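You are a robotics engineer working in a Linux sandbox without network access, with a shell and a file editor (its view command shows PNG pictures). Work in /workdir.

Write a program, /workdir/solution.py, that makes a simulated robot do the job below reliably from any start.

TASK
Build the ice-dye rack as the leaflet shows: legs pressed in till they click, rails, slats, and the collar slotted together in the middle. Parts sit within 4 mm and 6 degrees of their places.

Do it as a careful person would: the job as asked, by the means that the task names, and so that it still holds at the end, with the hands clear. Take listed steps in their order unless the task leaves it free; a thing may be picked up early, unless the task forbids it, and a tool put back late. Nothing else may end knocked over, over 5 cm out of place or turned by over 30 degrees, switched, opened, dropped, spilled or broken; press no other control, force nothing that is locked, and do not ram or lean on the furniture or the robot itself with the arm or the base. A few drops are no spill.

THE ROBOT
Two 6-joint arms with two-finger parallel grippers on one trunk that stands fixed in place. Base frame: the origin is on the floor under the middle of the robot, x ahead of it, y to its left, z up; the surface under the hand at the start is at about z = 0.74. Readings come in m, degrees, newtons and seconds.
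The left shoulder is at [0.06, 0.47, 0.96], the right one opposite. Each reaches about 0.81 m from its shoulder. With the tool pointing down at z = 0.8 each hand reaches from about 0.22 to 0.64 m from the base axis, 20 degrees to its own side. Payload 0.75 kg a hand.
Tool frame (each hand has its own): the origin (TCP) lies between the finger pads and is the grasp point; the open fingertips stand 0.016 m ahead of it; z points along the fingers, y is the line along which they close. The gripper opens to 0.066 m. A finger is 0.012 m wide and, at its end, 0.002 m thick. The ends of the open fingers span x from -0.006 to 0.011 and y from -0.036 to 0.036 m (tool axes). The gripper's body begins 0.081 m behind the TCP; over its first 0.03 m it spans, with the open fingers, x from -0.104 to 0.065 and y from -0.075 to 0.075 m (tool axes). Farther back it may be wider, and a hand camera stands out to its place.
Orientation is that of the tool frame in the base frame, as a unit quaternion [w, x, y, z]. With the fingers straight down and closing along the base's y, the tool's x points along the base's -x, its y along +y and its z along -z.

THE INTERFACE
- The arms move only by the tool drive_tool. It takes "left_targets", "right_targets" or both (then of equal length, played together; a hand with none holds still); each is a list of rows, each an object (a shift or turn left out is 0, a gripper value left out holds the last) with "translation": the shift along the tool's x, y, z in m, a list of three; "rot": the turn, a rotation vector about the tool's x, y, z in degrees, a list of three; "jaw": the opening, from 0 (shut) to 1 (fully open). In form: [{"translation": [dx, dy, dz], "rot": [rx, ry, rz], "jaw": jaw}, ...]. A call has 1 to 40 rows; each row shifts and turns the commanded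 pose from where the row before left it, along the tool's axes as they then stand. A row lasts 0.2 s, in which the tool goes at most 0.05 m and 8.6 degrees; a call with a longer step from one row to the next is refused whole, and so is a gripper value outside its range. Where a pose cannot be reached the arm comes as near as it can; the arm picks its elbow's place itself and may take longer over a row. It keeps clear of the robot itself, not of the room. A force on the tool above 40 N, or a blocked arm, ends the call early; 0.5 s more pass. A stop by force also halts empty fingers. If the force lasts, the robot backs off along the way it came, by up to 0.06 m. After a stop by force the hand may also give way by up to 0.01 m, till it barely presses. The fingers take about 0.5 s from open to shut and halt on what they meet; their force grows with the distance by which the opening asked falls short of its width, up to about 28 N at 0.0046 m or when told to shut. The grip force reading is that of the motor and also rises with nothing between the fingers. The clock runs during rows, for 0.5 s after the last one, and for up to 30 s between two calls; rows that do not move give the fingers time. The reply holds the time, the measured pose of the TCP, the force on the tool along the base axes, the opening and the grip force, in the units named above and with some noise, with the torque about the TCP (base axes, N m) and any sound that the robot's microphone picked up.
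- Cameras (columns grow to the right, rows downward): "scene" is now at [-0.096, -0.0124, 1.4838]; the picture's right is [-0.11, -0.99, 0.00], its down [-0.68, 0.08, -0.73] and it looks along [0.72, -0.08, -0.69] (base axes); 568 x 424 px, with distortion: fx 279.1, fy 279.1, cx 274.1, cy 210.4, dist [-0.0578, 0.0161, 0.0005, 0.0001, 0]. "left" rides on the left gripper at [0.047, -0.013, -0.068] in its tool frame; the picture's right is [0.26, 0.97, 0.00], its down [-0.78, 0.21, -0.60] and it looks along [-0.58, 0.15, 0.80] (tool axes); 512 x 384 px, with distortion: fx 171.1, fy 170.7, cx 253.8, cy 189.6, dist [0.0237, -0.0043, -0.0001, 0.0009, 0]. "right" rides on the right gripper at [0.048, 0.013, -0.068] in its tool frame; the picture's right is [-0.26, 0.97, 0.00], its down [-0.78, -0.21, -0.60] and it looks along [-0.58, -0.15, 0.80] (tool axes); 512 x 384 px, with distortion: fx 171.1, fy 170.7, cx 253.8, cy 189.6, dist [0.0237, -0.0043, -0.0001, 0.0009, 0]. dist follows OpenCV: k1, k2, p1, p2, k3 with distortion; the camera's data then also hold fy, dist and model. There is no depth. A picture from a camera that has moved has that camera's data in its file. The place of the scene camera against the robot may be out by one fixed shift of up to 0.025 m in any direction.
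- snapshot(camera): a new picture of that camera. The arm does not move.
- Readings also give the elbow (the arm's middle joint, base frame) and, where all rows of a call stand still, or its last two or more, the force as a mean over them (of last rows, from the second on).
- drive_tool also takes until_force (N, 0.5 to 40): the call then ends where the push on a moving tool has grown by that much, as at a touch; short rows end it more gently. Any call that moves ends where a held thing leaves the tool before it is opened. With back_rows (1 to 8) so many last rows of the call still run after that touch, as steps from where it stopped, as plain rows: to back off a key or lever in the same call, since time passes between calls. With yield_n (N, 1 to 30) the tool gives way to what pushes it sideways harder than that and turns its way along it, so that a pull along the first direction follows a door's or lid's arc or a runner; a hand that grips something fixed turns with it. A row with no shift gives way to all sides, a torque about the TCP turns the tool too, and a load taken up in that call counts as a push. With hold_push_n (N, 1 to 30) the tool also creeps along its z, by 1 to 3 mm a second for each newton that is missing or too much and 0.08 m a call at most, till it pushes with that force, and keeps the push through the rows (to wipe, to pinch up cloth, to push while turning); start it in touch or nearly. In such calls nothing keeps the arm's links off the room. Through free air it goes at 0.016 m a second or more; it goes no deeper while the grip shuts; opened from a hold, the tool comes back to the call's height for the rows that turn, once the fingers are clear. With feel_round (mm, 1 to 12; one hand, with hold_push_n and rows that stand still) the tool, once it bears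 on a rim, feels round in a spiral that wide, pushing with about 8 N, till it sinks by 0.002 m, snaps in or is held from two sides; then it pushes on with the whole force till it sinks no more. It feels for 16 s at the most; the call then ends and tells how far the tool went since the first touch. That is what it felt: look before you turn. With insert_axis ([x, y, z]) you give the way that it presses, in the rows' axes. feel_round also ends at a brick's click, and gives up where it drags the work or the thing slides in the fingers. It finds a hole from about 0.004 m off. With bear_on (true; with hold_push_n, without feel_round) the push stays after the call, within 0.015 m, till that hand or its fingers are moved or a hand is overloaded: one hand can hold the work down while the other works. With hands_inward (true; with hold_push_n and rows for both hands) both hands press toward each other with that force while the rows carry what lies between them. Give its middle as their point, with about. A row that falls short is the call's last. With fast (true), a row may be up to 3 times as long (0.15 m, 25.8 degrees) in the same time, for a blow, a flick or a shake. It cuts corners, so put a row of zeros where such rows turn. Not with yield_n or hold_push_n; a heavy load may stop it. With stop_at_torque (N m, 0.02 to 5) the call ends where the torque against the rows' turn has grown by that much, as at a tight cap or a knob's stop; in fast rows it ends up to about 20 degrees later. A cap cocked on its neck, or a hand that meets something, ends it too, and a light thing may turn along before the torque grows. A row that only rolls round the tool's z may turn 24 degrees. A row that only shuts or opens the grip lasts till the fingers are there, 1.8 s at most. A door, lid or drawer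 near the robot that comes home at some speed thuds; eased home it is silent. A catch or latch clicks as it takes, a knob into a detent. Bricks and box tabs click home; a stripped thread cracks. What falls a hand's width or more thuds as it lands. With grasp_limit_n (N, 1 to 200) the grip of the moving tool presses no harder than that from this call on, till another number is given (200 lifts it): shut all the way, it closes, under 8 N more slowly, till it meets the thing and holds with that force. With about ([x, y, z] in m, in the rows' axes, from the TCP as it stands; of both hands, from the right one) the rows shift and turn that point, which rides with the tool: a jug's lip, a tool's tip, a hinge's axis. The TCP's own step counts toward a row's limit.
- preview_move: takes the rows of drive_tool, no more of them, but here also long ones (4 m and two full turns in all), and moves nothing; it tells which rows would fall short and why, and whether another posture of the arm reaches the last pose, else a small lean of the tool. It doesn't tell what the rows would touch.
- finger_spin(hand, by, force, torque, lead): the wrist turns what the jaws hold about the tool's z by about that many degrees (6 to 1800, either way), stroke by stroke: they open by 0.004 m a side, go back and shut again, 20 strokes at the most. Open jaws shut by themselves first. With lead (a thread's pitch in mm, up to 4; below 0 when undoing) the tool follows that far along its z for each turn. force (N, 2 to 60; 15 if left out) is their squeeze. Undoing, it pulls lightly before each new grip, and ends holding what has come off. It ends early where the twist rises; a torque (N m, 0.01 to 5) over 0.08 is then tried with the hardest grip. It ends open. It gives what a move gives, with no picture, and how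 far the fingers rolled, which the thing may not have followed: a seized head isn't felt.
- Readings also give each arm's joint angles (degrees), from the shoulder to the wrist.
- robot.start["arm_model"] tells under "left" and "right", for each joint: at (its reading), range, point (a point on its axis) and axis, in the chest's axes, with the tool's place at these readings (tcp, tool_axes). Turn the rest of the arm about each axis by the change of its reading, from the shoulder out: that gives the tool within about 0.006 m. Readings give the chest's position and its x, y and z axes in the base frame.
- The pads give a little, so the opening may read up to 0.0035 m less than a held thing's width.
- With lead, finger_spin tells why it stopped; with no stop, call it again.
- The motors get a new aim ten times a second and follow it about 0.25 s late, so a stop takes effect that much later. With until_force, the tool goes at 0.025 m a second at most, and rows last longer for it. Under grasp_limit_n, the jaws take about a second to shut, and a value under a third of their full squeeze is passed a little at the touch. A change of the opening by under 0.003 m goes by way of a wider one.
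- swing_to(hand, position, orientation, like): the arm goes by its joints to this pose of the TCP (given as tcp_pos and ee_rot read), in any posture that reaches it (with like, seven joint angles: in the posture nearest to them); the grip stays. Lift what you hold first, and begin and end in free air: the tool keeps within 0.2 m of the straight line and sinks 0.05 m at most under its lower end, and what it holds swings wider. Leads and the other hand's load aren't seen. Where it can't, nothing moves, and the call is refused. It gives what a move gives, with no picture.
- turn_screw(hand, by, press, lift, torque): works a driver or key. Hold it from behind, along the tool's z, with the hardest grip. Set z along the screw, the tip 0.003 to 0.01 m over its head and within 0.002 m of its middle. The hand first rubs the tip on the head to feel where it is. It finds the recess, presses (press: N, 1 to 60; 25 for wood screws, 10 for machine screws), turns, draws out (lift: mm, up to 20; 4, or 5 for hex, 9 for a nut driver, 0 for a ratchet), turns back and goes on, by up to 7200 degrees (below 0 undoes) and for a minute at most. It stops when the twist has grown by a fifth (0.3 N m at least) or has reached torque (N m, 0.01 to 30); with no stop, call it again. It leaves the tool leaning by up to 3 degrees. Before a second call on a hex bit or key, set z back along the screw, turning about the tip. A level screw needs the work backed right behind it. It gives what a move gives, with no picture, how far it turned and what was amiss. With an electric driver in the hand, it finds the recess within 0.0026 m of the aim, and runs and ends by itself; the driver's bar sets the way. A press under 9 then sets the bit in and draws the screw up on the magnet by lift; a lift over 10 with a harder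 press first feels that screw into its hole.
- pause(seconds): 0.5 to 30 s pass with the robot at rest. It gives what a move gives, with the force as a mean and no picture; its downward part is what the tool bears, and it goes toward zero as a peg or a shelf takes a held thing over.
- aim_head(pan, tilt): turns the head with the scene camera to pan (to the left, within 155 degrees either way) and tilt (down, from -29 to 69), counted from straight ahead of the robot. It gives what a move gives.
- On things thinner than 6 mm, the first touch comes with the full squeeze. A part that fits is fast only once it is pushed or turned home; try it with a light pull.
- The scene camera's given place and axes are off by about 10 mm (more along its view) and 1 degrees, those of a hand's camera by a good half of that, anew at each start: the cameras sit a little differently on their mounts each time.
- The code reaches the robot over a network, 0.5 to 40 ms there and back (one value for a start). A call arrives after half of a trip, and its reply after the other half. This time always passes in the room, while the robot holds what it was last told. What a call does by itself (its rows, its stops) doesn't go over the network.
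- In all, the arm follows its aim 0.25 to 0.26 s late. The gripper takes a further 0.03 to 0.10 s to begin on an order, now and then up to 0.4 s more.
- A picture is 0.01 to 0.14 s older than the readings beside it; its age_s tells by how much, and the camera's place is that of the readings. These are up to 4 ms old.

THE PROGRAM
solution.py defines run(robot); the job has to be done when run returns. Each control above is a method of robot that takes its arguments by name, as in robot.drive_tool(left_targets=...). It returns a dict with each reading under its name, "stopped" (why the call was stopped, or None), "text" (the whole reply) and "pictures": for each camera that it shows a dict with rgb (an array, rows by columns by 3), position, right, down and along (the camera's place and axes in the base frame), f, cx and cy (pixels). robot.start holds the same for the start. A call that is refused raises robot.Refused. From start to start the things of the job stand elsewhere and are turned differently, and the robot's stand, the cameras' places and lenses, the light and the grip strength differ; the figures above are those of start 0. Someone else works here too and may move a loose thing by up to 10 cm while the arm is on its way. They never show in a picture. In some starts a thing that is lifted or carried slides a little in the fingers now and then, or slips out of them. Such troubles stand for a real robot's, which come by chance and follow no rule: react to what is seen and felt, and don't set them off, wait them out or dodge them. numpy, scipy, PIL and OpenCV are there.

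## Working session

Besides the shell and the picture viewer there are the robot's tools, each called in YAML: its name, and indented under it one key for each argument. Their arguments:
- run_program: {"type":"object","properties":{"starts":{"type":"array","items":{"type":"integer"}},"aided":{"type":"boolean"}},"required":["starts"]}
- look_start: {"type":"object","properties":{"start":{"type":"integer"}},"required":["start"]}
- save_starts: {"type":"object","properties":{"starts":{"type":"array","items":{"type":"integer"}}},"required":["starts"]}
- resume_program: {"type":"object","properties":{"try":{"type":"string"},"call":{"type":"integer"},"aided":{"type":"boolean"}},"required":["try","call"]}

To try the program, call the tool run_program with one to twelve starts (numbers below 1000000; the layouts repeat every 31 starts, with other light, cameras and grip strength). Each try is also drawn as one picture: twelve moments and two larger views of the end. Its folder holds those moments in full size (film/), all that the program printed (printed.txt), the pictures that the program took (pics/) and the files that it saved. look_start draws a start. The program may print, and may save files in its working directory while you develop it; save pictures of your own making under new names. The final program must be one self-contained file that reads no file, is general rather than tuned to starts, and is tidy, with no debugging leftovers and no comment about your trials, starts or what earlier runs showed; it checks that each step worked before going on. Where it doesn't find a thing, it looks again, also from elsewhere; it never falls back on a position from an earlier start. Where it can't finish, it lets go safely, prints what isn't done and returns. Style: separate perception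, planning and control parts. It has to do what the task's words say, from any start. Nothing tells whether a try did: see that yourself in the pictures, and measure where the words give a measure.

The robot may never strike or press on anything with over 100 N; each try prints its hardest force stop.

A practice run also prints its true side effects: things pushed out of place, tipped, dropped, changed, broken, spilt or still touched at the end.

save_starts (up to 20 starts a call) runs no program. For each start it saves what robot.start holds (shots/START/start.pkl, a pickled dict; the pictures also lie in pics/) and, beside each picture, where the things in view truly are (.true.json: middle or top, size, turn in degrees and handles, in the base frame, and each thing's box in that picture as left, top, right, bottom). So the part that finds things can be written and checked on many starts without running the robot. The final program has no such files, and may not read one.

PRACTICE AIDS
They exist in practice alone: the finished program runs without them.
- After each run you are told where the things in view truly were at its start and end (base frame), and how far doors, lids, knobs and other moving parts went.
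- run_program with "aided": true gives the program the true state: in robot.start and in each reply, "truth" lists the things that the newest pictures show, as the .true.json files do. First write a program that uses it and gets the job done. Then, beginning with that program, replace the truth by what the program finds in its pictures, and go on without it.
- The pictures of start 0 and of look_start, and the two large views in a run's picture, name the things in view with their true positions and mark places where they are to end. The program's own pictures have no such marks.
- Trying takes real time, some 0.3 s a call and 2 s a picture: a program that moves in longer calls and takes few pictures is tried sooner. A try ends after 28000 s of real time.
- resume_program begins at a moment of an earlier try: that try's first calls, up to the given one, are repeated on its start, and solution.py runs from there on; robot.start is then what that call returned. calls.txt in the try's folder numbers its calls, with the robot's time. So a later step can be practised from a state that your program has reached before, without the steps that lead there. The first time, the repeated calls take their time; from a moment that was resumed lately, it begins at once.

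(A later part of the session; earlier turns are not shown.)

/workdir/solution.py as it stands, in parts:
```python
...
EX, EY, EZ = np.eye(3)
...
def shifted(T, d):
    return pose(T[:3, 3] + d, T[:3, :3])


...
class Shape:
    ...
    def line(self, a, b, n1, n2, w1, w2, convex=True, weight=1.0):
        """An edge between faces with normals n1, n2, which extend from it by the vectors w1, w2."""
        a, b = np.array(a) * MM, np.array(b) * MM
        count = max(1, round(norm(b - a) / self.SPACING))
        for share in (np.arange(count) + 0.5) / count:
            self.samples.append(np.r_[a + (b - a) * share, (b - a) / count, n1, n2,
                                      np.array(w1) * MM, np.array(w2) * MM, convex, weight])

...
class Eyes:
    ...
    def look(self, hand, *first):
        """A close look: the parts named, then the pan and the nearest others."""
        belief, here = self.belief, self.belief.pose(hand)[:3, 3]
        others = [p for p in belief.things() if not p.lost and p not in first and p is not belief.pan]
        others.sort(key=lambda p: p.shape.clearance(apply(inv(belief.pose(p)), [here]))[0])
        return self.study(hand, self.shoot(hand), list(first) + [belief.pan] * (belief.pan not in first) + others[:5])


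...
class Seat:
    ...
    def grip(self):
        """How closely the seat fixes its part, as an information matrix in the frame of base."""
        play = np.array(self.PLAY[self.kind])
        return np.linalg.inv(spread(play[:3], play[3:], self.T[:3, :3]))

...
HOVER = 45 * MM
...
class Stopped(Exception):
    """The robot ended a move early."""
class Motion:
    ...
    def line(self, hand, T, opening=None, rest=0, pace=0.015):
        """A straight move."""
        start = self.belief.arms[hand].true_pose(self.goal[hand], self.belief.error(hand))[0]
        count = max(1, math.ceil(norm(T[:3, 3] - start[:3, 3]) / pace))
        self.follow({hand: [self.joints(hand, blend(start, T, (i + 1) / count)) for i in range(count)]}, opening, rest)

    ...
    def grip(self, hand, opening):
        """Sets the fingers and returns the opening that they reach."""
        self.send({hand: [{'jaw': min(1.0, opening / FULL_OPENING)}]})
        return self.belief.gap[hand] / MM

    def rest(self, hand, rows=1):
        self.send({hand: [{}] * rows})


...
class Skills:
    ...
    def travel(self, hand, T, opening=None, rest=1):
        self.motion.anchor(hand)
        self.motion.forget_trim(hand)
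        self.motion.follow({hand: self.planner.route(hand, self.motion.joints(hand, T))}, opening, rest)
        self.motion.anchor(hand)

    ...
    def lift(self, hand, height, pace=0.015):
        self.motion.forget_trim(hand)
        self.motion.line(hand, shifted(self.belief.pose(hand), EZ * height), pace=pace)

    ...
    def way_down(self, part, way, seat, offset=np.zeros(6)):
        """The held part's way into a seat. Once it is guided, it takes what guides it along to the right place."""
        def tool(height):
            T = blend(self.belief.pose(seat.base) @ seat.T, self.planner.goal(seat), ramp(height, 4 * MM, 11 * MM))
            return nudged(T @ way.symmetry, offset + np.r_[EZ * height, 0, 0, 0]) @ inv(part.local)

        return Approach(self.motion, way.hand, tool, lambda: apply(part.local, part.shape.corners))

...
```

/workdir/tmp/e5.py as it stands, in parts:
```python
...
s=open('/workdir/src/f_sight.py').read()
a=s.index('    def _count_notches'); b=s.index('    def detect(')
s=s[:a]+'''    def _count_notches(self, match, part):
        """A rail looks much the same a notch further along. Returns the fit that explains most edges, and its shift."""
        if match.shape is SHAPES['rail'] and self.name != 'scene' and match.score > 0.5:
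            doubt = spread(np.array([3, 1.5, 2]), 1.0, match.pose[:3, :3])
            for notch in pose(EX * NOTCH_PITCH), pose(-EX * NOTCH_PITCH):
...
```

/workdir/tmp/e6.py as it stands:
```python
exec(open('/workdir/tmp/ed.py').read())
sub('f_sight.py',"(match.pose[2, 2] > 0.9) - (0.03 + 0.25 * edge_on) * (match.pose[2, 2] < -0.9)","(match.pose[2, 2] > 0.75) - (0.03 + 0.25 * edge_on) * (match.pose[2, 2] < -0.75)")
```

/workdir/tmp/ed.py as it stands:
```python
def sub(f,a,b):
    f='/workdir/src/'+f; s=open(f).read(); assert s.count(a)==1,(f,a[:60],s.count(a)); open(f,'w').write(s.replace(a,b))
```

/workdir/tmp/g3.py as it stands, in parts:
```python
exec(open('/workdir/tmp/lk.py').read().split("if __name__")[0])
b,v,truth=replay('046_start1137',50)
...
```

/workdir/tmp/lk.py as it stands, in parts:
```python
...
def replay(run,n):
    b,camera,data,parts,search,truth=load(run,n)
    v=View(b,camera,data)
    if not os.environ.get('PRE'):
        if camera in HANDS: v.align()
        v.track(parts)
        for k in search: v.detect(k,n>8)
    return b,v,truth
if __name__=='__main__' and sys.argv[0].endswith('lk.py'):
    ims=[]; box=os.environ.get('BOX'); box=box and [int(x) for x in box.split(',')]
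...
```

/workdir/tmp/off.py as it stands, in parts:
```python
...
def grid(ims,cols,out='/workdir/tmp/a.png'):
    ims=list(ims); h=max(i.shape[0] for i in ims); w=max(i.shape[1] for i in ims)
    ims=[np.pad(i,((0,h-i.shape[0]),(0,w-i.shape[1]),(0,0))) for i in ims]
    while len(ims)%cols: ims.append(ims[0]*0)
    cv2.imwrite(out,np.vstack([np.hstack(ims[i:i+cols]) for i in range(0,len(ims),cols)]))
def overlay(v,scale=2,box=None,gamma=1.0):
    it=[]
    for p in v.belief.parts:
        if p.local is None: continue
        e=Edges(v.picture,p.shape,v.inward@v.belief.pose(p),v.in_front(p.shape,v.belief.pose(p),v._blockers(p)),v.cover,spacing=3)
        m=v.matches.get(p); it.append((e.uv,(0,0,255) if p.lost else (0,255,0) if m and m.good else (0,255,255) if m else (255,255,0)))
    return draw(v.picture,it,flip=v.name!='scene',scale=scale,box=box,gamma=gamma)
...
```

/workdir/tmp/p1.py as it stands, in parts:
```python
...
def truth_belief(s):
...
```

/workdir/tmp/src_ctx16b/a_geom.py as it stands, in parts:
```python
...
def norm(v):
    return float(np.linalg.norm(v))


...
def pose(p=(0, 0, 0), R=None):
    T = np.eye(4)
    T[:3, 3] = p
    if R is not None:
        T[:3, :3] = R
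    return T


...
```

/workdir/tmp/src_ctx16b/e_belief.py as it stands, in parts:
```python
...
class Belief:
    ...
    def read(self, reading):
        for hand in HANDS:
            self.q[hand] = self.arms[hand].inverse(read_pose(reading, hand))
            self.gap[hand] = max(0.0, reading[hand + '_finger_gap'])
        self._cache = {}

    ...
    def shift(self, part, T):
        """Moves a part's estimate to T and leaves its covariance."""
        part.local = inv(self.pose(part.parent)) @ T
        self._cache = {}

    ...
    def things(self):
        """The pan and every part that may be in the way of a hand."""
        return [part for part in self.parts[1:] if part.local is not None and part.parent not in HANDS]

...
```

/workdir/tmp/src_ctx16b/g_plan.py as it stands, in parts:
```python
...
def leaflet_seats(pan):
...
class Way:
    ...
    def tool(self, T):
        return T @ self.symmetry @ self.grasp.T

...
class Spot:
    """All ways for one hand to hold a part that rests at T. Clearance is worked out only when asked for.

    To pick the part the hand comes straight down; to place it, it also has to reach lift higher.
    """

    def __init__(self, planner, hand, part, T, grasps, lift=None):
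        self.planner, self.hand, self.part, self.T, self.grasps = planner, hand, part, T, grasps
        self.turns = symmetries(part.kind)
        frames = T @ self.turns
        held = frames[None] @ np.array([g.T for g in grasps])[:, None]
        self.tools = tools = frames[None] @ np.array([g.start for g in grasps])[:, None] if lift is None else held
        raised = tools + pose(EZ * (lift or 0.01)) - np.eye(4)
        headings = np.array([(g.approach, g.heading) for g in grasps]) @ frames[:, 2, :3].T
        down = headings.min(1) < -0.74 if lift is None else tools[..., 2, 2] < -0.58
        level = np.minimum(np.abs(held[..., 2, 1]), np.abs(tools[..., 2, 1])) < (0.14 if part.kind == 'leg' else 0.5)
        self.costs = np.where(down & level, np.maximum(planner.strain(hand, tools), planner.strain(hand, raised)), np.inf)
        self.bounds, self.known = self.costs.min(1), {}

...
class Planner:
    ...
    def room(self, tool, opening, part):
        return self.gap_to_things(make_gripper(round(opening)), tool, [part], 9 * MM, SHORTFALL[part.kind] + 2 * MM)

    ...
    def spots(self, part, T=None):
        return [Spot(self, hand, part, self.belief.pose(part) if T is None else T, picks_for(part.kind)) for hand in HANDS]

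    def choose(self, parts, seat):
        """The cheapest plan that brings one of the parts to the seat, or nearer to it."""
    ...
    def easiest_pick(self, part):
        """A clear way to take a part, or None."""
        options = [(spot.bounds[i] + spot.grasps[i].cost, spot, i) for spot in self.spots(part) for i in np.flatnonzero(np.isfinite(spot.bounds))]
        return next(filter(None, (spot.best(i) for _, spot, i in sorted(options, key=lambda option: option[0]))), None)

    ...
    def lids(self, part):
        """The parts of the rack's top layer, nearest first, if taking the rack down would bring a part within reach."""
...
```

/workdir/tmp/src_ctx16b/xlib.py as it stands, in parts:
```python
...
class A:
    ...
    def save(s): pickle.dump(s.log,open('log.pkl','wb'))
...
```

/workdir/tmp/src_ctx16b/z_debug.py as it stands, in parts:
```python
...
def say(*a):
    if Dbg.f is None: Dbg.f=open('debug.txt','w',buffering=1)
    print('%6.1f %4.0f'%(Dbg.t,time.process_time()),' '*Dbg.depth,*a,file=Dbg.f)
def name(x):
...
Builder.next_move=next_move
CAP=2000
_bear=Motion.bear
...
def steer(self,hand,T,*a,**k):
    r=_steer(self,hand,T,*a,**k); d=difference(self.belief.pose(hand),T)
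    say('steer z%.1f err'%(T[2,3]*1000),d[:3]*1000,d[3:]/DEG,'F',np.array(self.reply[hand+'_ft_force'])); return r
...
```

run_program:
  starts: [1137,1116,1129,1131,1143,1145]
  aided: true

```text
start 1137: the program ran to its end; ended at 891 s after 771 calls; force stops 0; side effects: none; picture: runs/047_start1137/film.png
truly, at the start (base frame, m): drip pan middle [0.441, -0.161, 0.761], turned -5.0 degrees; notched rail middle [0.367, 0.14, 0.76], turned -90.0 degrees; notched rail middle [0.436, 0.202, 0.76], turned -89.0 degrees; rack slat middle [0.554, 0.254, 0.759], turned -79.0 degrees; rack slat middle [0.557, 0.19, 0.761], turned -90.0 degrees; rack slat middle [0.557, 0.145, 0.761], turned -90.0 degrees; rack slat middle [0.532, 0.007, 0.755], turned -75.0 degrees; rack slat middle [0.557, 0.055, 0.761], turned -90.0 degrees; long collar wall middle [0.378, -0.429, 0.769], turned -87.0 degrees; short collar wall middle [0.567, -0.44, 0.769], turned -180.0 degrees; long collar wall middle [0.411, -0.445, 0.769], turned -88.0 degrees; short collar wall middle [0.5, -0.533, 0.769], turned -109.0 degrees; rack leg middle [0.339, -0.488, 0.781], turned 11.0 degrees; rack leg middle [0.645, -0.161, 0.781], turned 149.0 degrees; rack leg middle [0.664, -0.247, 0.781], turned -139.0 degrees; rack leg middle [0.67, -0.43, 0.781], turned -35.0 degrees
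truly, at the end (base frame, m): drip pan middle [0.441, -0.161, 0.761], turned -4.0 degrees; notched rail middle [0.435, -0.23, 0.821], turned -5.0 degrees; notched rail middle [0.446, -0.093, 0.821], turned -5.0 degrees; rack slat middle [0.477, -0.164, 0.83], turned 175.0 degrees; rack slat middle [0.512, -0.166, 0.83], turned 175.0 degrees; rack slat middle [0.405, -0.157, 0.83], turned 176.0 degrees; rack slat middle [0.441, -0.161, 0.83], turned -5.0 degrees; rack slat middle [0.369, -0.156, 0.83], turned 175.0 degrees; long collar wall middle [0.445, -0.116, 0.856], turned 176.0 degrees; short collar wall middle [0.376, -0.156, 0.856], turned -95.0 degrees; long collar wall middle [0.438, -0.207, 0.856], turned 175.0 degrees; short collar wall middle [0.507, -0.166, 0.856], turned 85.0 degrees; rack leg middle [0.342, -0.085, 0.791], turned 67.0 degrees; rack leg middle [0.331, -0.221, 0.791], turned -53.0 degrees; tie-dyed t-shirt middle [0.677, 0.397, 0.772], its own corners (two of the hem, then the upper outer ends) [[0.673, 0.476, 0.741], [0.681, 0.404, 0.741], [0.579, 0.348, 0.741], [0.754, 0.452, 0.741]], the middle of its top edge [0.654, 0.313, 0.745], 21% lying open; rack board middle [0.5, -0.135, 0.748], turned -90.0 degrees
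A rail has slipped out of the fingers; looking for it.
A slat has slipped out of the fingers; looking for it.
A slat does not seem to sit well; doing it over.
A short wall has slipped out of the fingers; looking for it.
The rack is built.

start 1116: the program ran to its end; ended at 964 s after 793 calls; force stops 0; side effects: none; picture: runs/047_start1116/film.png
truly, at the start (base frame, m): drip pan middle [0.485, -0.026, 0.761], turned 173.0 degrees; notched rail middle [0.367, 0.29, 0.76], turned -90.0 degrees; notched rail middle [0.422, 0.29, 0.76], turned -90.0 degrees; rack slat middle [0.569, 0.39, 0.761], turned -90.0 degrees; rack slat middle [0.306, 0.323, 0.746], turned 0.0 degrees; rack slat middle [0.607, 0.301, 0.761], turned -98.0 degrees; rack slat middle [0.557, 0.25, 0.761], turned -90.0 degrees; rack slat middle [0.557, 0.205, 0.761], turned -90.0 degrees; long collar wall middle [0.349, -0.276, 0.769], turned -110.0 degrees; short collar wall middle [0.569, -0.274, 0.769], turned 177.0 degrees; long collar wall middle [0.54, -0.423, 0.767], turned 99.0 degrees; short collar wall middle [0.708, -0.293, 0.749], turned -76.0 degrees; rack leg middle [0.619, 0.166, 0.781], turned 78.0 degrees; rack leg middle [0.412, -0.318, 0.781], turned 144.0 degrees; rack leg middle [0.561, 0.151, 0.781], turned -79.0 degrees; rack leg middle [0.309, -0.143, 0.772], turned 94.0 degrees
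truly, at the end (base frame, m): drip pan middle [0.485, -0.025, 0.761], turned 173.0 degrees; notched rail middle [0.477, -0.093, 0.821], turned 173.0 degrees; notched rail middle [0.492, 0.042, 0.821], turned 173.0 degrees; rack slat middle [0.485, -0.025, 0.83], turned 174.0 degrees; rack slat middle [0.521, -0.031, 0.83], turned 174.0 degrees; rack slat middle [0.449, -0.021, 0.83], turned 173.0 degrees; rack slat middle [0.414, -0.017, 0.83], turned 174.0 degrees; rack slat middle [0.557, -0.033, 0.83], turned 174.0 degrees; long collar wall middle [0.48, -0.07, 0.856], turned -7.0 degrees; short collar wall middle [0.42, -0.017, 0.856], turned -97.0 degrees; long collar wall middle [0.491, 0.021, 0.856], turned -7.0 degrees; short collar wall middle [0.551, -0.033, 0.856], turned -97.0 degrees; rack leg middle [0.372, -0.08, 0.791], turned 168.0 degrees; rack leg middle [0.389, 0.055, 0.791], turned -102.0 degrees; rack leg middle [0.581, -0.105, 0.791], turned 33.0 degrees; bandana middle [0.686, -0.46, 0.765], its own corners [[0.665, -0.48, 0.741], [0.592, -0.407, 0.747], [0.672, -0.509, 0.765], [0.808, -0.466, 0.741]], 17% lying open
A rail has slipped out of the fingers; looking for it.
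A slat has slipped out of the fingers; looking for it.
A short wall has slipped out of the fingers; looking for it.
The rack is built.

start 1129: the program ran to its end; ended at 937 s after 795 calls; force stops 0; side effects: none; picture: runs/047_start1129/film.png
truly, at the start (base frame, m): drip pan middle [0.464, -0.116, 0.761], turned 173.0 degrees; notched rail middle [0.317, 0.19, 0.76], turned -90.0 degrees; notched rail middle [0.372, 0.19, 0.76], turned -90.0 degrees; rack slat middle [0.508, 0.285, 0.761], turned -90.0 degrees; rack slat middle [0.508, 0.24, 0.761], turned -90.0 degrees; rack slat middle [0.508, 0.195, 0.761], turned -90.0 degrees; rack slat middle [0.508, 0.15, 0.761], turned -90.0 degrees; rack slat middle [0.508, 0.105, 0.761], turned -90.0 degrees; long collar wall middle [0.324, -0.456, 0.769], turned 83.0 degrees; short collar wall middle [0.617, -0.383, 0.769], turned -175.0 degrees; long collar wall middle [0.393, -0.36, 0.769], turned -90.0 degrees; short collar wall middle [0.436, -0.53, 0.745], turned 169.0 degrees; rack leg middle [0.29, -0.026, 0.781], turned -133.0 degrees; rack leg middle [0.538, -0.26, 0.781], turned -88.0 degrees; rack leg middle [0.265, -0.196, 0.772], turned -13.0 degrees; rack leg middle [0.429, -0.418, 0.781], turned -106.0 degrees
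truly, at the end (base frame, m): drip pan middle [0.429, -0.065, 0.761], turned 172.0 degrees; notched rail middle [0.42, -0.132, 0.821], turned 172.0 degrees; notched rail middle [0.438, 0.003, 0.821], turned -8.0 degrees; rack slat middle [0.465, -0.071, 0.83], turned 172.0 degrees; rack slat middle [0.358, -0.053, 0.83], turned 172.0 degrees; rack slat middle [0.394, -0.059, 0.83], turned 172.0 degrees; rack slat middle [0.501, -0.075, 0.83], turned 172.0 degrees; rack slat middle [0.43, -0.064, 0.83], turned -21.0 degrees; long collar wall middle [0.424, -0.11, 0.856], turned -7.0 degrees; short collar wall middle [0.365, -0.056, 0.856], turned -98.0 degrees; long collar wall middle [0.437, -0.019, 0.856], turned -7.0 degrees; short collar wall middle [0.496, -0.073, 0.856], turned -98.0 degrees; rack leg middle [0.335, 0.017, 0.791], turned 171.0 degrees; rack leg middle [0.543, -0.012, 0.791], turned -128.0 degrees; rack leg middle [0.316, -0.117, 0.791], turned -22.0 degrees; rack leg middle [0.524, -0.147, 0.791], turned 36.0 degrees
A rail has slipped out of the fingers; looking for it.
A rail does not seem to sit well; doing it over.
A slat has slipped out of the fingers; looking for it.
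A long wall has slipped out of the fingers; looking for it.
The rack is built.

start 1131: the program ran to its end; ended at 818 s after 726 calls; force stops 0; side effects: none; picture: runs/047_start1131/film.png
truly, at the start (base frame, m): drip pan middle [0.527, -0.085, 0.761], turned -90.0 degrees; notched rail middle [0.367, 0.19, 0.76], turned -90.0 degrees; notched rail middle [0.422, 0.19, 0.76], turned -90.0 degrees; rack slat middle [0.557, 0.285, 0.761], turned -90.0 degrees; rack slat middle [0.557, 0.252, 0.761], turned -91.0 degrees; rack slat middle [0.557, 0.195, 0.761], turned -90.0 degrees; rack slat middle [0.67, 0.148, 0.756], turned -88.0 degrees; rack slat middle [0.33, 0.134, 0.755], turned 180.0 degrees; long collar wall middle [0.401, -0.414, 0.769], turned -90.0 degrees; short collar wall middle [0.567, -0.39, 0.769], turned -180.0 degrees; long collar wall middle [0.436, -0.463, 0.769], turned -83.0 degrees; short collar wall middle [0.661, -0.323, 0.769], turned -84.0 degrees; rack leg middle [0.311, -0.396, 0.772], turned -87.0 degrees; rack leg middle [0.504, -0.491, 0.781], turned 41.0 degrees; rack leg middle [0.365, -0.207, 0.781], turned 12.0 degrees; rack leg middle [0.489, -0.35, 0.781], turned -128.0 degrees
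truly, at the end (base frame, m): drip pan middle [0.428, -0.105, 0.761], turned -91.0 degrees; notched rail middle [0.495, -0.106, 0.821], turned -91.0 degrees; notched rail middle [0.36, -0.104, 0.821], turned 89.0 degrees; rack slat middle [0.428, -0.069, 0.83], turned -90.0 degrees; rack slat middle [0.427, -0.033, 0.83], turned -91.0 degrees; rack slat middle [0.426, -0.104, 0.83], turned 89.0 degrees; rack slat middle [0.426, -0.14, 0.83], turned 89.0 degrees; rack slat middle [0.427, -0.176, 0.83], turned 89.0 degrees; long collar wall middle [0.382, -0.104, 0.856], turned -90.0 degrees; short collar wall middle [0.429, -0.038, 0.856], turned 179.0 degrees; long collar wall middle [0.474, -0.105, 0.856], turned -90.0 degrees; short collar wall middle [0.428, -0.17, 0.856], turned 179.0 degrees; rack leg middle [0.494, -0.211, 0.791], turned -118.0 degrees; rack leg middle [0.361, 0.002, 0.791], turned 70.0 degrees; rack leg middle [0.358, -0.208, 0.791], turned 6.0 degrees; rack leg middle [0.497, -0.001, 0.791], turned -174.0 degrees
A rail has slipped out of the fingers; looking for it.
A slat has slipped out of the fingers; looking for it.
A slat does not seem to sit well; doing it over.
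A long wall has slipped out of the fingers; looking for it.
The rack is built.

start 1143: the program ran to its end; ended at 904 s after 753 calls; force stops 0; side effects: none; picture: runs/047_start1143/film.png
truly, at the start (base frame, m): drip pan middle [0.512, -0.065, 0.761], turned -177.0 degrees; notched rail middle [0.314, 0.133, 0.751], turned 89.0 degrees; notched rail middle [0.422, 0.24, 0.76], turned -90.0 degrees; rack slat middle [0.558, 0.335, 0.761], turned -90.0 degrees; rack slat middle [0.558, 0.29, 0.761], turned -90.0 degrees; rack slat middle [0.558, 0.245, 0.761], turned -90.0 degrees; rack slat middle [0.558, 0.2, 0.761], turned -90.0 degrees; rack slat middle [0.558, 0.155, 0.761], turned -90.0 degrees; long collar wall middle [0.378, -0.31, 0.769], turned -90.0 degrees; short collar wall middle [0.435, -0.496, 0.76], turned 14.0 degrees; long collar wall middle [0.443, -0.31, 0.769], turned -90.0 degrees; short collar wall middle [0.567, -0.342, 0.769], turned -98.0 degrees; rack leg middle [0.346, -0.274, 0.781], turned -110.0 degrees; rack leg middle [0.491, -0.202, 0.781], turned 130.0 degrees; rack leg middle [0.578, -0.202, 0.781], turned 59.0 degrees; rack leg middle [0.33, -0.099, 0.781], turned -78.0 degrees
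truly, at the end (base frame, m): drip pan middle [0.475, -0.05, 0.761], turned -176.0 degrees; notched rail middle [0.481, -0.118, 0.821], turned 4.0 degrees; notched rail middle [0.47, 0.018, 0.821], turned -176.0 degrees; rack slat middle [0.548, -0.045, 0.83], turned -175.0 degrees; rack slat middle [0.511, -0.048, 0.83], turned -176.0 degrees; rack slat middle [0.476, -0.052, 0.83], turned -176.0 degrees; rack slat middle [0.44, -0.052, 0.83], turned -176.0 degrees; rack slat middle [0.404, -0.054, 0.83], turned -175.0 degrees; long collar wall middle [0.479, -0.096, 0.856], turned -175.0 degrees; short collar wall middle [0.541, -0.044, 0.856], turned -86.0 degrees; long collar wall middle [0.472, -0.005, 0.856], turned -175.0 degrees; short collar wall middle [0.532, -0.162, 0.808], turned -78.0 degrees; rack leg middle [0.376, -0.126, 0.791], turned -71.0 degrees; rack leg middle [0.574, 0.026, 0.791], turned -136.0 degrees; rack leg middle [0.365, 0.01, 0.791], turned 94.0 degrees; rack leg middle [0.585, -0.11, 0.791], turned -13.0 degrees
A rail has slipped out of the fingers; looking for it.
A slat has slipped out of the fingers; looking for it.
A short wall has slipped out of the fingers; looking for it.
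Not done: 1 x short wall

start 1145: the program ran to its end; ended at 1394 s after 1193 calls; force stops 0; side effects: none; picture: runs/047_start1145/film.png
truly, at the start (base frame, m): drip pan middle [0.527, 0.015, 0.761], turned -90.0 degrees; notched rail middle [0.339, 0.33, 0.76], turned 105.0 degrees; notched rail middle [0.422, 0.29, 0.76], turned -90.0 degrees; rack slat middle [0.599, 0.412, 0.755], turned -75.0 degrees; rack slat middle [0.557, 0.34, 0.761], turned -90.0 degrees; rack slat middle [0.557, 0.295, 0.761], turned -90.0 degrees; rack slat middle [0.557, 0.25, 0.761], turned -90.0 degrees; rack slat middle [0.557, 0.205, 0.761], turned -90.0 degrees; long collar wall middle [0.361, -0.201, 0.769], turned 67.0 degrees; short collar wall middle [0.55, -0.31, 0.769], turned -91.0 degrees; long collar wall middle [0.443, -0.26, 0.769], turned -90.0 degrees; short collar wall middle [0.397, -0.383, 0.769], turned -94.0 degrees; rack leg middle [0.405, -0.018, 0.781], turned 100.0 degrees; rack leg middle [0.353, -0.056, 0.781], turned -69.0 degrees; rack leg middle [0.694, -0.283, 0.772], turned -125.0 degrees; rack leg middle [0.662, -0.175, 0.781], turned -162.0 degrees
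truly, at the end (base frame, m): drip pan middle [0.432, 0.029, 0.761], turned -89.0 degrees; notched rail middle [0.501, 0.029, 0.821], turned -90.0 degrees; notched rail middle [0.365, 0.028, 0.821], turned -89.0 degrees; rack slat middle [0.433, 0.065, 0.83], turned -50.0 degrees; rack slat middle [0.432, 0.028, 0.83], turned 91.0 degrees; rack slat middle [0.431, 0.101, 0.83], turned -89.0 degrees; rack slat middle [0.434, -0.008, 0.83], turned -90.0 degrees; rack slat middle [0.433, -0.043, 0.83], turned -90.0 degrees; long collar wall middle [0.479, 0.028, 0.856], turned -90.0 degrees; short collar wall middle [0.432, -0.037, 0.856], turned -180.0 degrees; long collar wall middle [0.387, 0.029, 0.856], turned 90.0 degrees; short collar wall middle [0.433, 0.095, 0.856], turned -180.0 degrees; rack leg middle [0.366, -0.077, 0.791], turned 38.0 degrees; rack leg middle [0.502, -0.075, 0.791], turned -38.0 degrees; rack leg middle [0.363, 0.133, 0.791], turned -94.0 degrees; rack leg middle [0.499, 0.135, 0.791], turned -148.0 degrees
A rail has slipped out of the fingers; looking for it.
A slat has slipped out of the fingers; looking for it.
A rail does not seem to sit well; doing it over.
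A slat has slipped out of the fingers; looking for it.
A slat has slipped out of the fingers; looking for it.
A long wall has slipped out of the fingers; looking for it.
The rack is built.
```

```bash
cd /workdir && cp tmp/final_047.py solution.py; r=1143; n=$(grep -n "TEST DROP" runs/047_start$r/debug.txt | tail -1 | cut -d: -f1); tail -n +$n runs/047_start$r/debug.txt | grep -E "TEST|> (move|rethink|search|reseat|confirm|inspect)|look|STOPPED|SOUND" | sed -E 's/ (bo|pa|lo|ra|sl|le)[0-9]+:[0-9.]+\/[0-9.]+( bad| LOST)?( d\[[^]]*\] \[[^]]*\])?//g' | cut -c1-150 | head -34; python3 - <<'E'
from PIL import Image
im=Image.open('/workdir/runs/047_start1143/film.png'); im.crop((0,600,1280,1000)).save('/workdir/tmp/a.png')
E
```

```text
 759.9   63    TEST DROP sh7 [ 549.  -113.2  940.3]
 765.7   63  > search
 768.8   73   look 115 right sh7:0.87/0.7
 780.4   74   look 116 right sh7:0.76/0.6
 786.3   74   look 117 left sh7:0.73/0.3
 786.3   74  > move plan c1.1 sh8 r[site [-4.6  0.  17.6] lean 45 open 32 c0.0] -> r[site [-4.6  0.  17.6] lean 45 open 32 c0.5] seat(short wall 66 0)
 791.9   74    look 118 right sh8:0.98/1.0 d[ 0.3  0.2 -0.5] [ 0.2 -0.2 -0. ]
 793.3   74    look 119 right sh8:0.99/1.0 d[ 0.1 -0.   0. ] [-0. -0. -0.]
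 804.5   74     look 120 right sh8:0.78/0.8 d[-1.  -0.  -0.2] [0.1 0.4 0.1]
 805.7   74     look 121 right
 822.4   75     look 122 right sh8:0.98/1.0 d[ 0.4 -0.4  0.2] [ 0.1 -0.   0.1]
 822.4   76  > move plan cinf None None -> None None
 822.4   76  > move plan cinf None None -> None None
 822.4   76  > rethink
 822.4   76   > inspect sh7
 831.3   76    look 123 right sh7:0.83/1.0 sh8:0.91/0.8
 831.3   76   > search
 834.1   76   look 124 right sh7:0.76/0.6 sh8:0.83/0.6
 840.0   77   look 125 left sh7:0.74/0.3 sh8:0.88/0.4
 840.0   77  > confirm sh8 seat(short wall 66 0) 2
 840.0   77   > inspect sh8 2
 846.2   77    look 126 right sh7:0.78/0.9 sh8:0.80/0.6
 852.8   78    look 127 left sh7:0.74/0.3 sh8:0.79/0.7
 852.8   79  > move plan cinf None None -> None None
 852.8   79  > move plan cinf None None -> None None
 852.8   79  > rethink
 852.8   79   > inspect sh7
 861.2   80    look 128 right sh7:0.81/1.0 sh8:0.92/0.8
 861.2   80   > search
 864.2   80   look 129 right sh7:0.71/0.6 sh8:0.84/0.6
 870.9   80   look 130 left sh7:0.72/0.3 sh8:0.79/0.4 bad
 870.9   80  > confirm sh8 seat(short wall 66 0) 2
 870.9   80   > inspect sh8 2
 877.8   81    look 131 right sh7:0.84/0.9 sh8:0.75/0.6
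```

View /workdir/tmp/a.png

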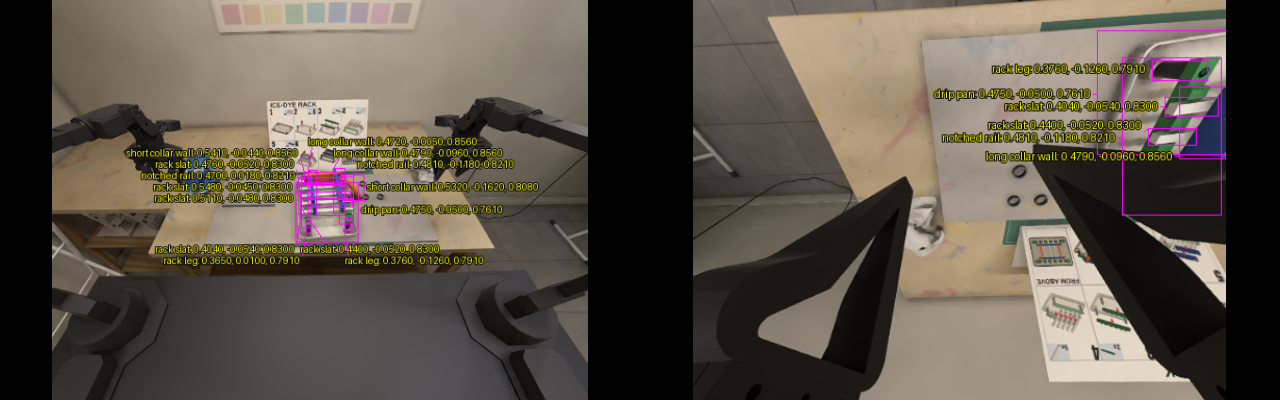

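```bash
cd /workdir && n=$(grep -E "look [0-9]+" runs/047_start1143/debug.txt | tail -1 | sed -E 's/.*look ([0-9]+).*/\1/'); tail -n 60 runs/047_start1143/debug.txt | grep -E "> (move|rethink|drag)|pan_place" | cut -c1-150 | tail -8; cat > tmp/g4.py <<E
exec(open('/workdir/tmp/lk.py').read().split("if __name__")[0])
b,v,truth=replay('047_start1143',128)
seats=leaflet_seats(b.pan)
for p in b.parts:
    if p.seat: p.seat=min(seats,key=lambda s:norm(s.T-p.seat.T))
op=[s for s in seats if s not in [p.seat for p in b.parts]]
pl=Planner(b); part=b.parts[7]
print(b.pose(part),[t for t in truth if 'short' in t['name'] and t['centre'][2]<0.83][0]['tilt'])
for sp in pl.spots(part):
    print(sp.hand,np.isfinite(sp.bounds).sum(),len(sp.bounds))
    L=[]
    for i in np.flatnonzero(np.isfinite(sp.bounds)):
        g=sp.grasps[i]; t=sp.costs[i].argmin()
        L.append((round(pl.room(sp.tools[i,t],min(66,g.width+g.slacks[-1][0]),part)*1000,1),g.T[:3,3]*1000,g.approach,sp.tools[i,t][:3,2],round(sp.bounds[i],1)))
    for l in sorted(L,key=lambda l:-l[0])[:6]: print(l)
print(pl.easiest_pick(part), pl.lids(part))
grid([overlay(v,2,(100,60,420,330))],1)
E
timeout 200 python3 tmp/g4.py
```

```text
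 881.5   85  > move plan cinf None None -> None None
 881.5   85  > move plan cinf None None -> None None
 881.5   85  > rethink
 897.4   86  < pan_place (seat(short wall -66 0)) sh7 = [477.9  -9.7 760.2]
 897.4   88  > move plan cinf None None -> None None
 897.4   89  > move plan cinf None None -> None None
 897.4   89  > move plan cinf None None -> None None
 897.4   89  > rethink
[[-0.11 -0.13 -0.98  0.53]
 [ 0.56  0.81 -0.17 -0.17]
 [ 0.82 -0.57 -0.01  0.81]
 [ 0.    0.    0.    1.  ]] 90
left 0 402
right 0 402
None []
```

View /workdir/tmp/a.png

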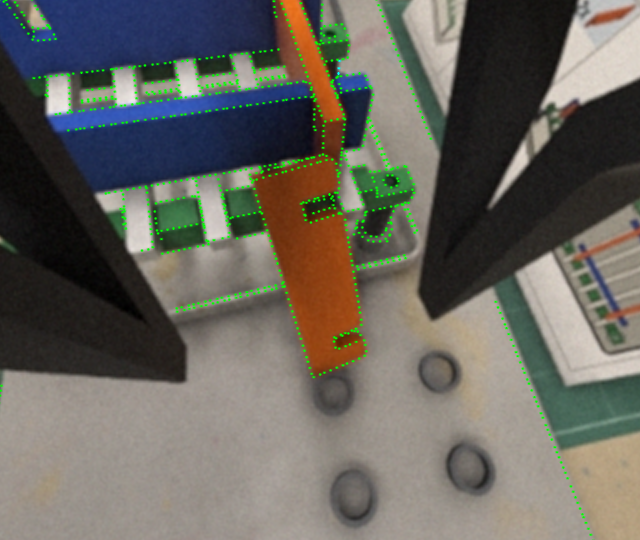

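```bash
cd /workdir && cat > tmp/e1.py <<'E'
exec(open('/workdir/tmp/ed.py').read())
sub('g_plan.py','headings.min(1) < -0.74','headings.min(1) < -0.35')
sub('g_plan.py','To pick the part the hand comes straight down; to place it','To pick the part the hand comes from above, square to it; to place it')
E
python3 tmp/e1.py; cat >> tmp/g4.py <<'E'
p=pl.choose([part],op[0]); print(p.cost,p.taker,p.seat.T,p.pick.grasp.T[:3,3],p.pick.tool(b.pose(part))[:3,2])
b.shift(part,p.seat.T); p=pl.choose([part],op[0]); print(p.cost,p.taker,p.seat.T)
E
timeout 200 python3 tmp/g4.py | tail -24; cat > tmp/g5.py <<'E'
import sys; _a=sys.argv; sys.argv=['x']
exec(open('/workdir/tmp/p1.py').read())
n=0
for s in range(31):
    b=truth_belief(s); pl=Planner(b)
    for p in b.things():
        for sp in pl.spots(p):
            fr=sp.T@sp.turns; h=(np.array([(g.approach,g.heading) for g in sp.grasps])@fr[:,2,:3].T).min(1)
            n+=(np.isfinite(sp.costs)&(h>-0.74)).sum()
print('newly admitted grasps on resting parts:',n)
E
timeout 300 python3 tmp/g5.py
```

```text
[[-0.11 -0.13 -0.98  0.53]
 [ 0.56  0.81 -0.17 -0.17]
 [ 0.82 -0.57 -0.01  0.81]
 [ 0.    0.    0.    1.  ]] 90
left 0 402
right 35 402
(9.0, array([-22., -13.,   0.]), array([0., 1., 0.]), array([-0.13,  0.81, -0.57]), np.float64(0.1))
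(9.0, array([-18.18, -14.01,   0.  ]), array([0., 1., 0.]), array([-0.1 ,  0.64, -0.76]), np.float64(0.1))
(9.0, array([-13.69, -13.86,   0.  ]), array([0., 1., 0.]), array([-0.06,  0.42, -0.9 ]), np.float64(0.0))
(9.0, array([ -8.62, -12.56,   0.  ]), array([0., 1., 0.]), array([-0.02,  0.18, -0.98]), np.float64(0.0))
(9.0, array([ -1.96, -15.04,   0.  ]), array([0., 1., 0.]), array([-0.16,  0.93, -0.34]), np.float64(0.1))
(9.0, array([  2., -13.,   0.]), array([0., 1., 0.]), array([-0.13,  0.81, -0.57]), np.float64(0.1))
<__main__.Way object at 0x7fa6a4bf5d30> [<__main__.Part object at 0x7fa6a6f0ba50>]
4.974668484903555 <__main__.Way object at 0x7fa6a4b93b50> [[ 0.   -1.    0.   -0.07]
 [ 1.    0.    0.    0.  ]
 [ 0.    0.    1.    0.1 ]
 [ 0.    0.    0.    1.  ]] [-0.02 -0.01  0.  ] [-0.13  0.81 -0.57]
newly admitted grasps on resting parts: 0Traceback (most recent call last):
  File "/workdir/tmp/g4.py", line 19, in <module>
    b.shift(part,p.seat.T); p=pl.choose([part],op[0]); print(p.cost,p.taker,p.seat.T)
                                                                            ^^^^^^^^
AttributeError: 'NoneType' object has no attribute 'T'
```

```bash
cd /workdir && ./mk.sh && cp solution.py tmp/final_048.py && rm -rf tmp/src_ctx16c && cp -r src tmp/src_ctx16c && cat > tmp/f2.py <<'E'


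_seen=collections.Counter(); _lower=Skills.lower
def lower(self,part,way,seat,offset):
    _seen[part.kind]+=bool(seat.base)
    b=self.belief
    if seat.base and part.kind=='rail' and _seen['rail']==2:
        hover=self.way_down(part,way,seat,offset).tool(seat.entry+HOVER); pan=b.pose(b.pan); out=pan[:3,1]*np.sign(seat.T[1,3])
        T=shifted(hover,out*0.048); self.travel(way.hand,T); self.eyes.look(way.hand,b.pan,part)
        T=shifted(self.way_down(part,way,seat,offset).tool(-0.034),out*0.047)
        self.motion.line(way.hand,T,pace=0.01,rest=1); self.motion.steer(way.hand,T); self.motion.steer(way.hand,T)
        say('TEST DROP',name(part),name(b.pose(part)))
        self.motion.grip(way.hand,self.grasp.width+8); self.motion.rest(way.hand,3); self.lift(way.hand,0.06); self.motion.grip(way.hand,0)
        raise Stopped('test drop')
    if seat.base and part.kind=='short wall' and _seen['short wall']==2:
        hover=self.way_down(part,way,seat,offset).tool(0.045); pan=b.pose(b.pan); out=pan[:3,1]*-np.sign(pan[1,1]+pan[0,1]*0.3)
        self.travel(way.hand,shifted(hover,out*0.095+EZ*0.01)); say('TEST DROP',name(part),name(b.pose(part)))
        self.motion.grip(way.hand,self.grasp.width+10); self.motion.rest(way.hand,3); self.motion.grip(way.hand,0)
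        raise Stopped('test drop')
    return _lower(self,part,way,seat,offset)
Skills.lower=lower
E
./mk.sh src/z_debug.py tmp/f2.py && sed -i 's/^CAP=2000/CAP=2600/' solution.py
```

```text
(no output)
```

run_program:
  starts: [1137,1143,1126]
  aided: true

```text
start 1137: the program ran to its end; ended at 2621 s after 1586 calls; force stops 0; side effects: none; picture: runs/048_start1137/film.png
truly, at the start (base frame, m): drip pan middle [0.441, -0.161, 0.761], turned -5.0 degrees; notched rail middle [0.367, 0.14, 0.76], turned -90.0 degrees; notched rail middle [0.436, 0.202, 0.76], turned -89.0 degrees; rack slat middle [0.554, 0.254, 0.759], turned -79.0 degrees; rack slat middle [0.557, 0.19, 0.761], turned -90.0 degrees; rack slat middle [0.557, 0.145, 0.761], turned -90.0 degrees; rack slat middle [0.532, 0.007, 0.755], turned -75.0 degrees; rack slat middle [0.557, 0.055, 0.761], turned -90.0 degrees; long collar wall middle [0.378, -0.429, 0.769], turned -87.0 degrees; short collar wall middle [0.567, -0.44, 0.769], turned -180.0 degrees; long collar wall middle [0.411, -0.445, 0.769], turned -88.0 degrees; short collar wall middle [0.5, -0.533, 0.769], turned -109.0 degrees; rack leg middle [0.339, -0.488, 0.781], turned 11.0 degrees; rack leg middle [0.645, -0.161, 0.781], turned 149.0 degrees; rack leg middle [0.664, -0.247, 0.781], turned -139.0 degrees; rack leg middle [0.67, -0.43, 0.781], turned -35.0 degrees
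truly, at the end (base frame, m): drip pan middle [0.459, -0.134, 0.761], turned -8.0 degrees; notched rail middle [0.449, -0.201, 0.821], turned -8.0 degrees; notched rail middle [0.478, -0.026, 0.76], turned -8.0 degrees; rack slat middle [0.56, 0.257, 0.759], turned -79.0 degrees; rack slat middle [0.562, 0.193, 0.761], turned -90.0 degrees; rack slat middle [0.562, 0.148, 0.761], turned -90.0 degrees; rack slat middle [0.393, 0.095, 0.755], turned -150.0 degrees; rack slat middle [0.562, 0.058, 0.761], turned -90.0 degrees; long collar wall middle [0.38, -0.425, 0.769], turned -87.0 degrees; short collar wall middle [0.57, -0.436, 0.769], turned 180.0 degrees; long collar wall middle [0.413, -0.441, 0.769], turned -88.0 degrees; short collar wall middle [0.502, -0.529, 0.769], turned -109.0 degrees; rack leg middle [0.364, -0.053, 0.791], turned 64.0 degrees; rack leg middle [0.572, -0.08, 0.791], turned 174.0 degrees; rack leg middle [0.346, -0.187, 0.791], turned -56.0 degrees; rack leg middle [0.554, -0.215, 0.791], turned -12.0 degrees
A rail has slipped out of the fingers; looking for it.
Not done: 1 x rail, 5 x slat, 2 x long wall, 2 x short wall

start 1143: the program ran to its end; ended at 844 s after 724 calls; force stops 0; side effects: none; picture: runs/048_start1143/film.png
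truly, at the start (base frame, m): drip pan middle [0.512, -0.065, 0.761], turned -177.0 degrees; notched rail middle [0.314, 0.133, 0.751], turned 89.0 degrees; notched rail middle [0.422, 0.24, 0.76], turned -90.0 degrees; rack slat middle [0.558, 0.335, 0.761], turned -90.0 degrees; rack slat middle [0.558, 0.29, 0.761], turned -90.0 degrees; rack slat middle [0.558, 0.245, 0.761], turned -90.0 degrees; rack slat middle [0.558, 0.2, 0.761], turned -90.0 degrees; rack slat middle [0.558, 0.155, 0.761], turned -90.0 degrees; long collar wall middle [0.378, -0.31, 0.769], turned -90.0 degrees; short collar wall middle [0.435, -0.496, 0.76], turned 14.0 degrees; long collar wall middle [0.443, -0.31, 0.769], turned -90.0 degrees; short collar wall middle [0.567, -0.342, 0.769], turned -98.0 degrees; rack leg middle [0.346, -0.274, 0.781], turned -110.0 degrees; rack leg middle [0.491, -0.202, 0.781], turned 130.0 degrees; rack leg middle [0.578, -0.202, 0.781], turned 59.0 degrees; rack leg middle [0.33, -0.099, 0.781], turned -78.0 degrees
truly, at the end (base frame, m): drip pan middle [0.479, -0.079, 0.761], turned -170.0 degrees; notched rail middle [0.492, -0.146, 0.821], turned 10.0 degrees; notched rail middle [0.467, -0.013, 0.821], turned 10.0 degrees; rack slat middle [0.551, -0.068, 0.83], turned -170.0 degrees; rack slat middle [0.515, -0.074, 0.83], turned -170.0 degrees; rack slat middle [0.479, -0.08, 0.83], turned -170.0 degrees; rack slat middle [0.444, -0.086, 0.83], turned -170.0 degrees; rack slat middle [0.409, -0.092, 0.83], turned -170.0 degrees; long collar wall middle [0.487, -0.124, 0.856], turned -170.0 degrees; short collar wall middle [0.415, -0.09, 0.856], turned 99.0 degrees; long collar wall middle [0.472, -0.034, 0.856], turned -171.0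 degrees; short collar wall middle [0.545, -0.069, 0.856], turned -80.0 degrees; rack leg middle [0.388, -0.164, 0.791], turned -65.0 degrees; rack leg middle [0.364, -0.03, 0.791], turned 99.0 degrees; rack leg middle [0.594, -0.128, 0.791], turned -129.0 degrees; tie-dyed t-shirt middle [0.677, 0.497, 0.772], its own corners (two of the hem, then the upper outer ends) [[0.673, 0.576, 0.741], [0.681, 0.504, 0.741], [0.579, 0.448, 0.741], [0.754, 0.552, 0.741]], the middle of its top edge [0.654, 0.413, 0.745], 21% lying open
A rail has slipped out of the fingers; looking for it.
A short wall has slipped out of the fingers; looking for it.
The rack is built.

start 1126: the program ran to its end; ended at 1012 s after 813 calls; force stops 0; side effects: none; picture: runs/048_start1126/film.png
truly, at the start (base frame, m): drip pan middle [0.439, -0.035, 0.761], turned 2.0 degrees; notched rail middle [0.367, 0.29, 0.76], turned -90.0 degrees; notched rail middle [0.328, 0.226, 0.76], turned 88.0 degrees; rack slat middle [0.488, 0.446, 0.753], turned 90.0 degrees; rack slat middle [0.574, 0.249, 0.761], turned -98.0 degrees; rack slat middle [0.557, 0.295, 0.761], turned -90.0 degrees; rack slat middle [0.484, 0.131, 0.755], turned 97.0 degrees; rack slat middle [0.419, 0.258, 0.755], turned -164.0 degrees; long collar wall middle [0.398, -0.182, 0.769], turned 176.0 degrees; short collar wall middle [0.472, -0.286, 0.769], turned -179.0 degrees; long collar wall middle [0.476, -0.439, 0.76], turned -171.0 degrees; short collar wall middle [0.565, -0.323, 0.769], turned 5.0 degrees; rack leg middle [0.651, 0.091, 0.781], turned -54.0 degrees; rack leg middle [0.348, -0.321, 0.781], turned 125.0 degrees; rack leg middle [0.557, -0.197, 0.781], turned -69.0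 degrees; rack leg middle [0.611, -0.043, 0.781], turned 117.0 degrees
truly, at the end (base frame, m): drip pan middle [0.473, -0.047, 0.761], turned 2.0 degrees; notched rail middle [0.471, 0.02, 0.821], turned 2.0 degrees; notched rail middle [0.476, -0.116, 0.821], turned 2.0 degrees; rack slat middle [0.546, -0.044, 0.83], turned -178.0 degrees; rack slat middle [0.402, -0.052, 0.83], turned -178.0 degrees; rack slat middle [0.51, -0.048, 0.83], turned -178.0 degrees; rack slat middle [0.438, -0.048, 0.83], turned 2.0 degrees; rack slat middle [0.474, -0.048, 0.83], turned 2.0 degrees; long collar wall middle [0.472, 0.0, 0.856], turned -178.0 degrees; short collar wall middle [0.54, -0.043, 0.856], turned -88.0 degrees; long collar wall middle [0.476, -0.092, 0.856], turned -178.0 degrees; short collar wall middle [0.407, -0.049, 0.856], turned 92.0 degrees; rack leg middle [0.58, -0.111, 0.791], turned -135.0 degrees; rack leg middle [0.576, 0.025, 0.791], turned -11.0 degrees; rack leg middle [0.366, 0.017, 0.791], turned -38.0 degrees; rack leg middle [0.371, -0.119, 0.791], turned -62.0 degrees
A rail has slipped out of the fingers; looking for it.
A rail has slipped out of the fingers; looking for it.
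A long wall has slipped out of the fingers; looking for it.
A short wall has slipped out of the fingers; looking for it.
The rack is built.
```

```bash
cd /workdir && cp tmp/final_048.py solution.py; r=1137; n=$(grep -n "TEST DROP" runs/048_start$r/debug.txt | tail -1 | cut -d: -f1); tail -n +$n runs/048_start$r/debug.txt | grep -E "TEST|> (move|rethink|search|reseat|confirm|drag)|pan_place|STOPPED|SOUND|< take|grip" | grep -v cinf | sed -E 's/\(seat\(rail.*\)\)//' | cut -c1-175 | head -40;  tail -n +$n runs/048_start$r/debug.txt | grep -oE "> (move|rethink|search|reseat|confirm|drag_pan)|STOPPED.{0,30}" | sort | uniq -c
```

```text
 248.8   34    TEST DROP ra2 [448.5 -56.3 785. ]
 249.7   34    < grip left 26 = 26.4
 253.1   34    < grip left 0 = 0
 255.1   34   < grip left 12 = 12
 257.4   34   < grip right 78 = 66
 257.4   34  > search
 276.4   45  > move plan c4.5 ra2 l[site [-26.3   0.    8.9] askew lean 30 open 40 c1.8] -> l[site [-26.3   0.    8.9] askew lean 30 open 40 c0.0] seat(rail 394 148)
 302.7   46    < grip left 0 = 24
 304.5   46    < grip left 40 = 39.8
 306.0   46   < take = False
 306.0   53  > move plan c5.9 ra2 l[site [47.7  0.  10.9] askew lean -30 open 40 c2.9] -> l[site [47.7  0.  10.9] askew lean -30 open 40 c0.0] seat(rail 382 100)
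 331.3   54    < grip left 0 = 23.8
 333.1   54    < grip left 40 = 39.6
 334.6   54   < take = False
 334.6   59  > move plan c2.6 ra2 r[site [-16.   0.   8.] lean 0 open 40 c1.5] -> r[site [-16.   0.   8.] lean 0 open 40 c0.0] seat(rail 466 -416)
 357.6   59    < grip right 0 = 20.4
 358.6   59    < grip right 40 = 40.3
 360.1   59   < take = False
 360.1   61  > move plan c2.7 ra2 r[site [-1.7  0.  10. ] askew lean -15 open 40 c1.3] -> r[site [-1.7  0.  10. ] askew lean -15 open 40 c0.0] seat(rail 0 -68)
 377.7   62    < grip right 0 = 23.2
 378.7   62    < grip right 40 = 40.1
 380.2   62   < take = False
 380.2   64  > move plan c2.9 ra2 r[site [5.6 0.  9. ] askew lean 15 open 40 c1.5] -> r[site [5.6 0.  9. ] askew lean 15 open 40 c0.1] seat(rail 0 -68)
 399.3   65    < grip right 0 = 23.8
 400.0   65    < grip right 40 = 38.8
 401.6   65   < take = False
 401.6   67  > move plan c2.9 ra2 r[site [-70.   0.   8.] askew lean 0 open 40 c0.8] -> r[site [-70.   0.   8.] askew lean 0 open 40 c0.0] seat(rail 0 -68)
 422.1   68    < grip right 0 = 23.9
 423.0   68    < grip right 40 = 38.6
 424.5   68   < take = False
 424.5   70  > move plan c3.4 ra2 r[site [-19.7   0.   10. ] askew lean -15 open 29 c1.9] -> r[site [-19.7   0.   10. ] askew lean -15 open 40 c0.0] seat(rail 0 -68)
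 438.8   71    < grip right 0 = 23.9
 440.0   71    < grip right 29 = 28.9
 441.5   71   < take = False
 441.5   73  > move plan c3.3 ra2 r[site [74.  0.  8.] askew lean 0 open 40 c1.2] -> r[site [74.  0.  8.] askew lean 0 open 40 c0.1] seat(rail 0 -68)
 463.0   73    < grip right 0 = 23.6
 463.9   73    < grip right 40 = 39.4
 465.5   73   < take = False
 465.5   75  > move plan c3.4 ra2 r[site [29.7  0.  10.9] askew lean -30 open 40 c1.6] -> r[site [29.7  0.  10.9] askew lean -30 open 40 c0.0] seat(rail 0 -68)
 484.9   76    < grip right 0 = 24.2
     96 > move
      1 > search
```

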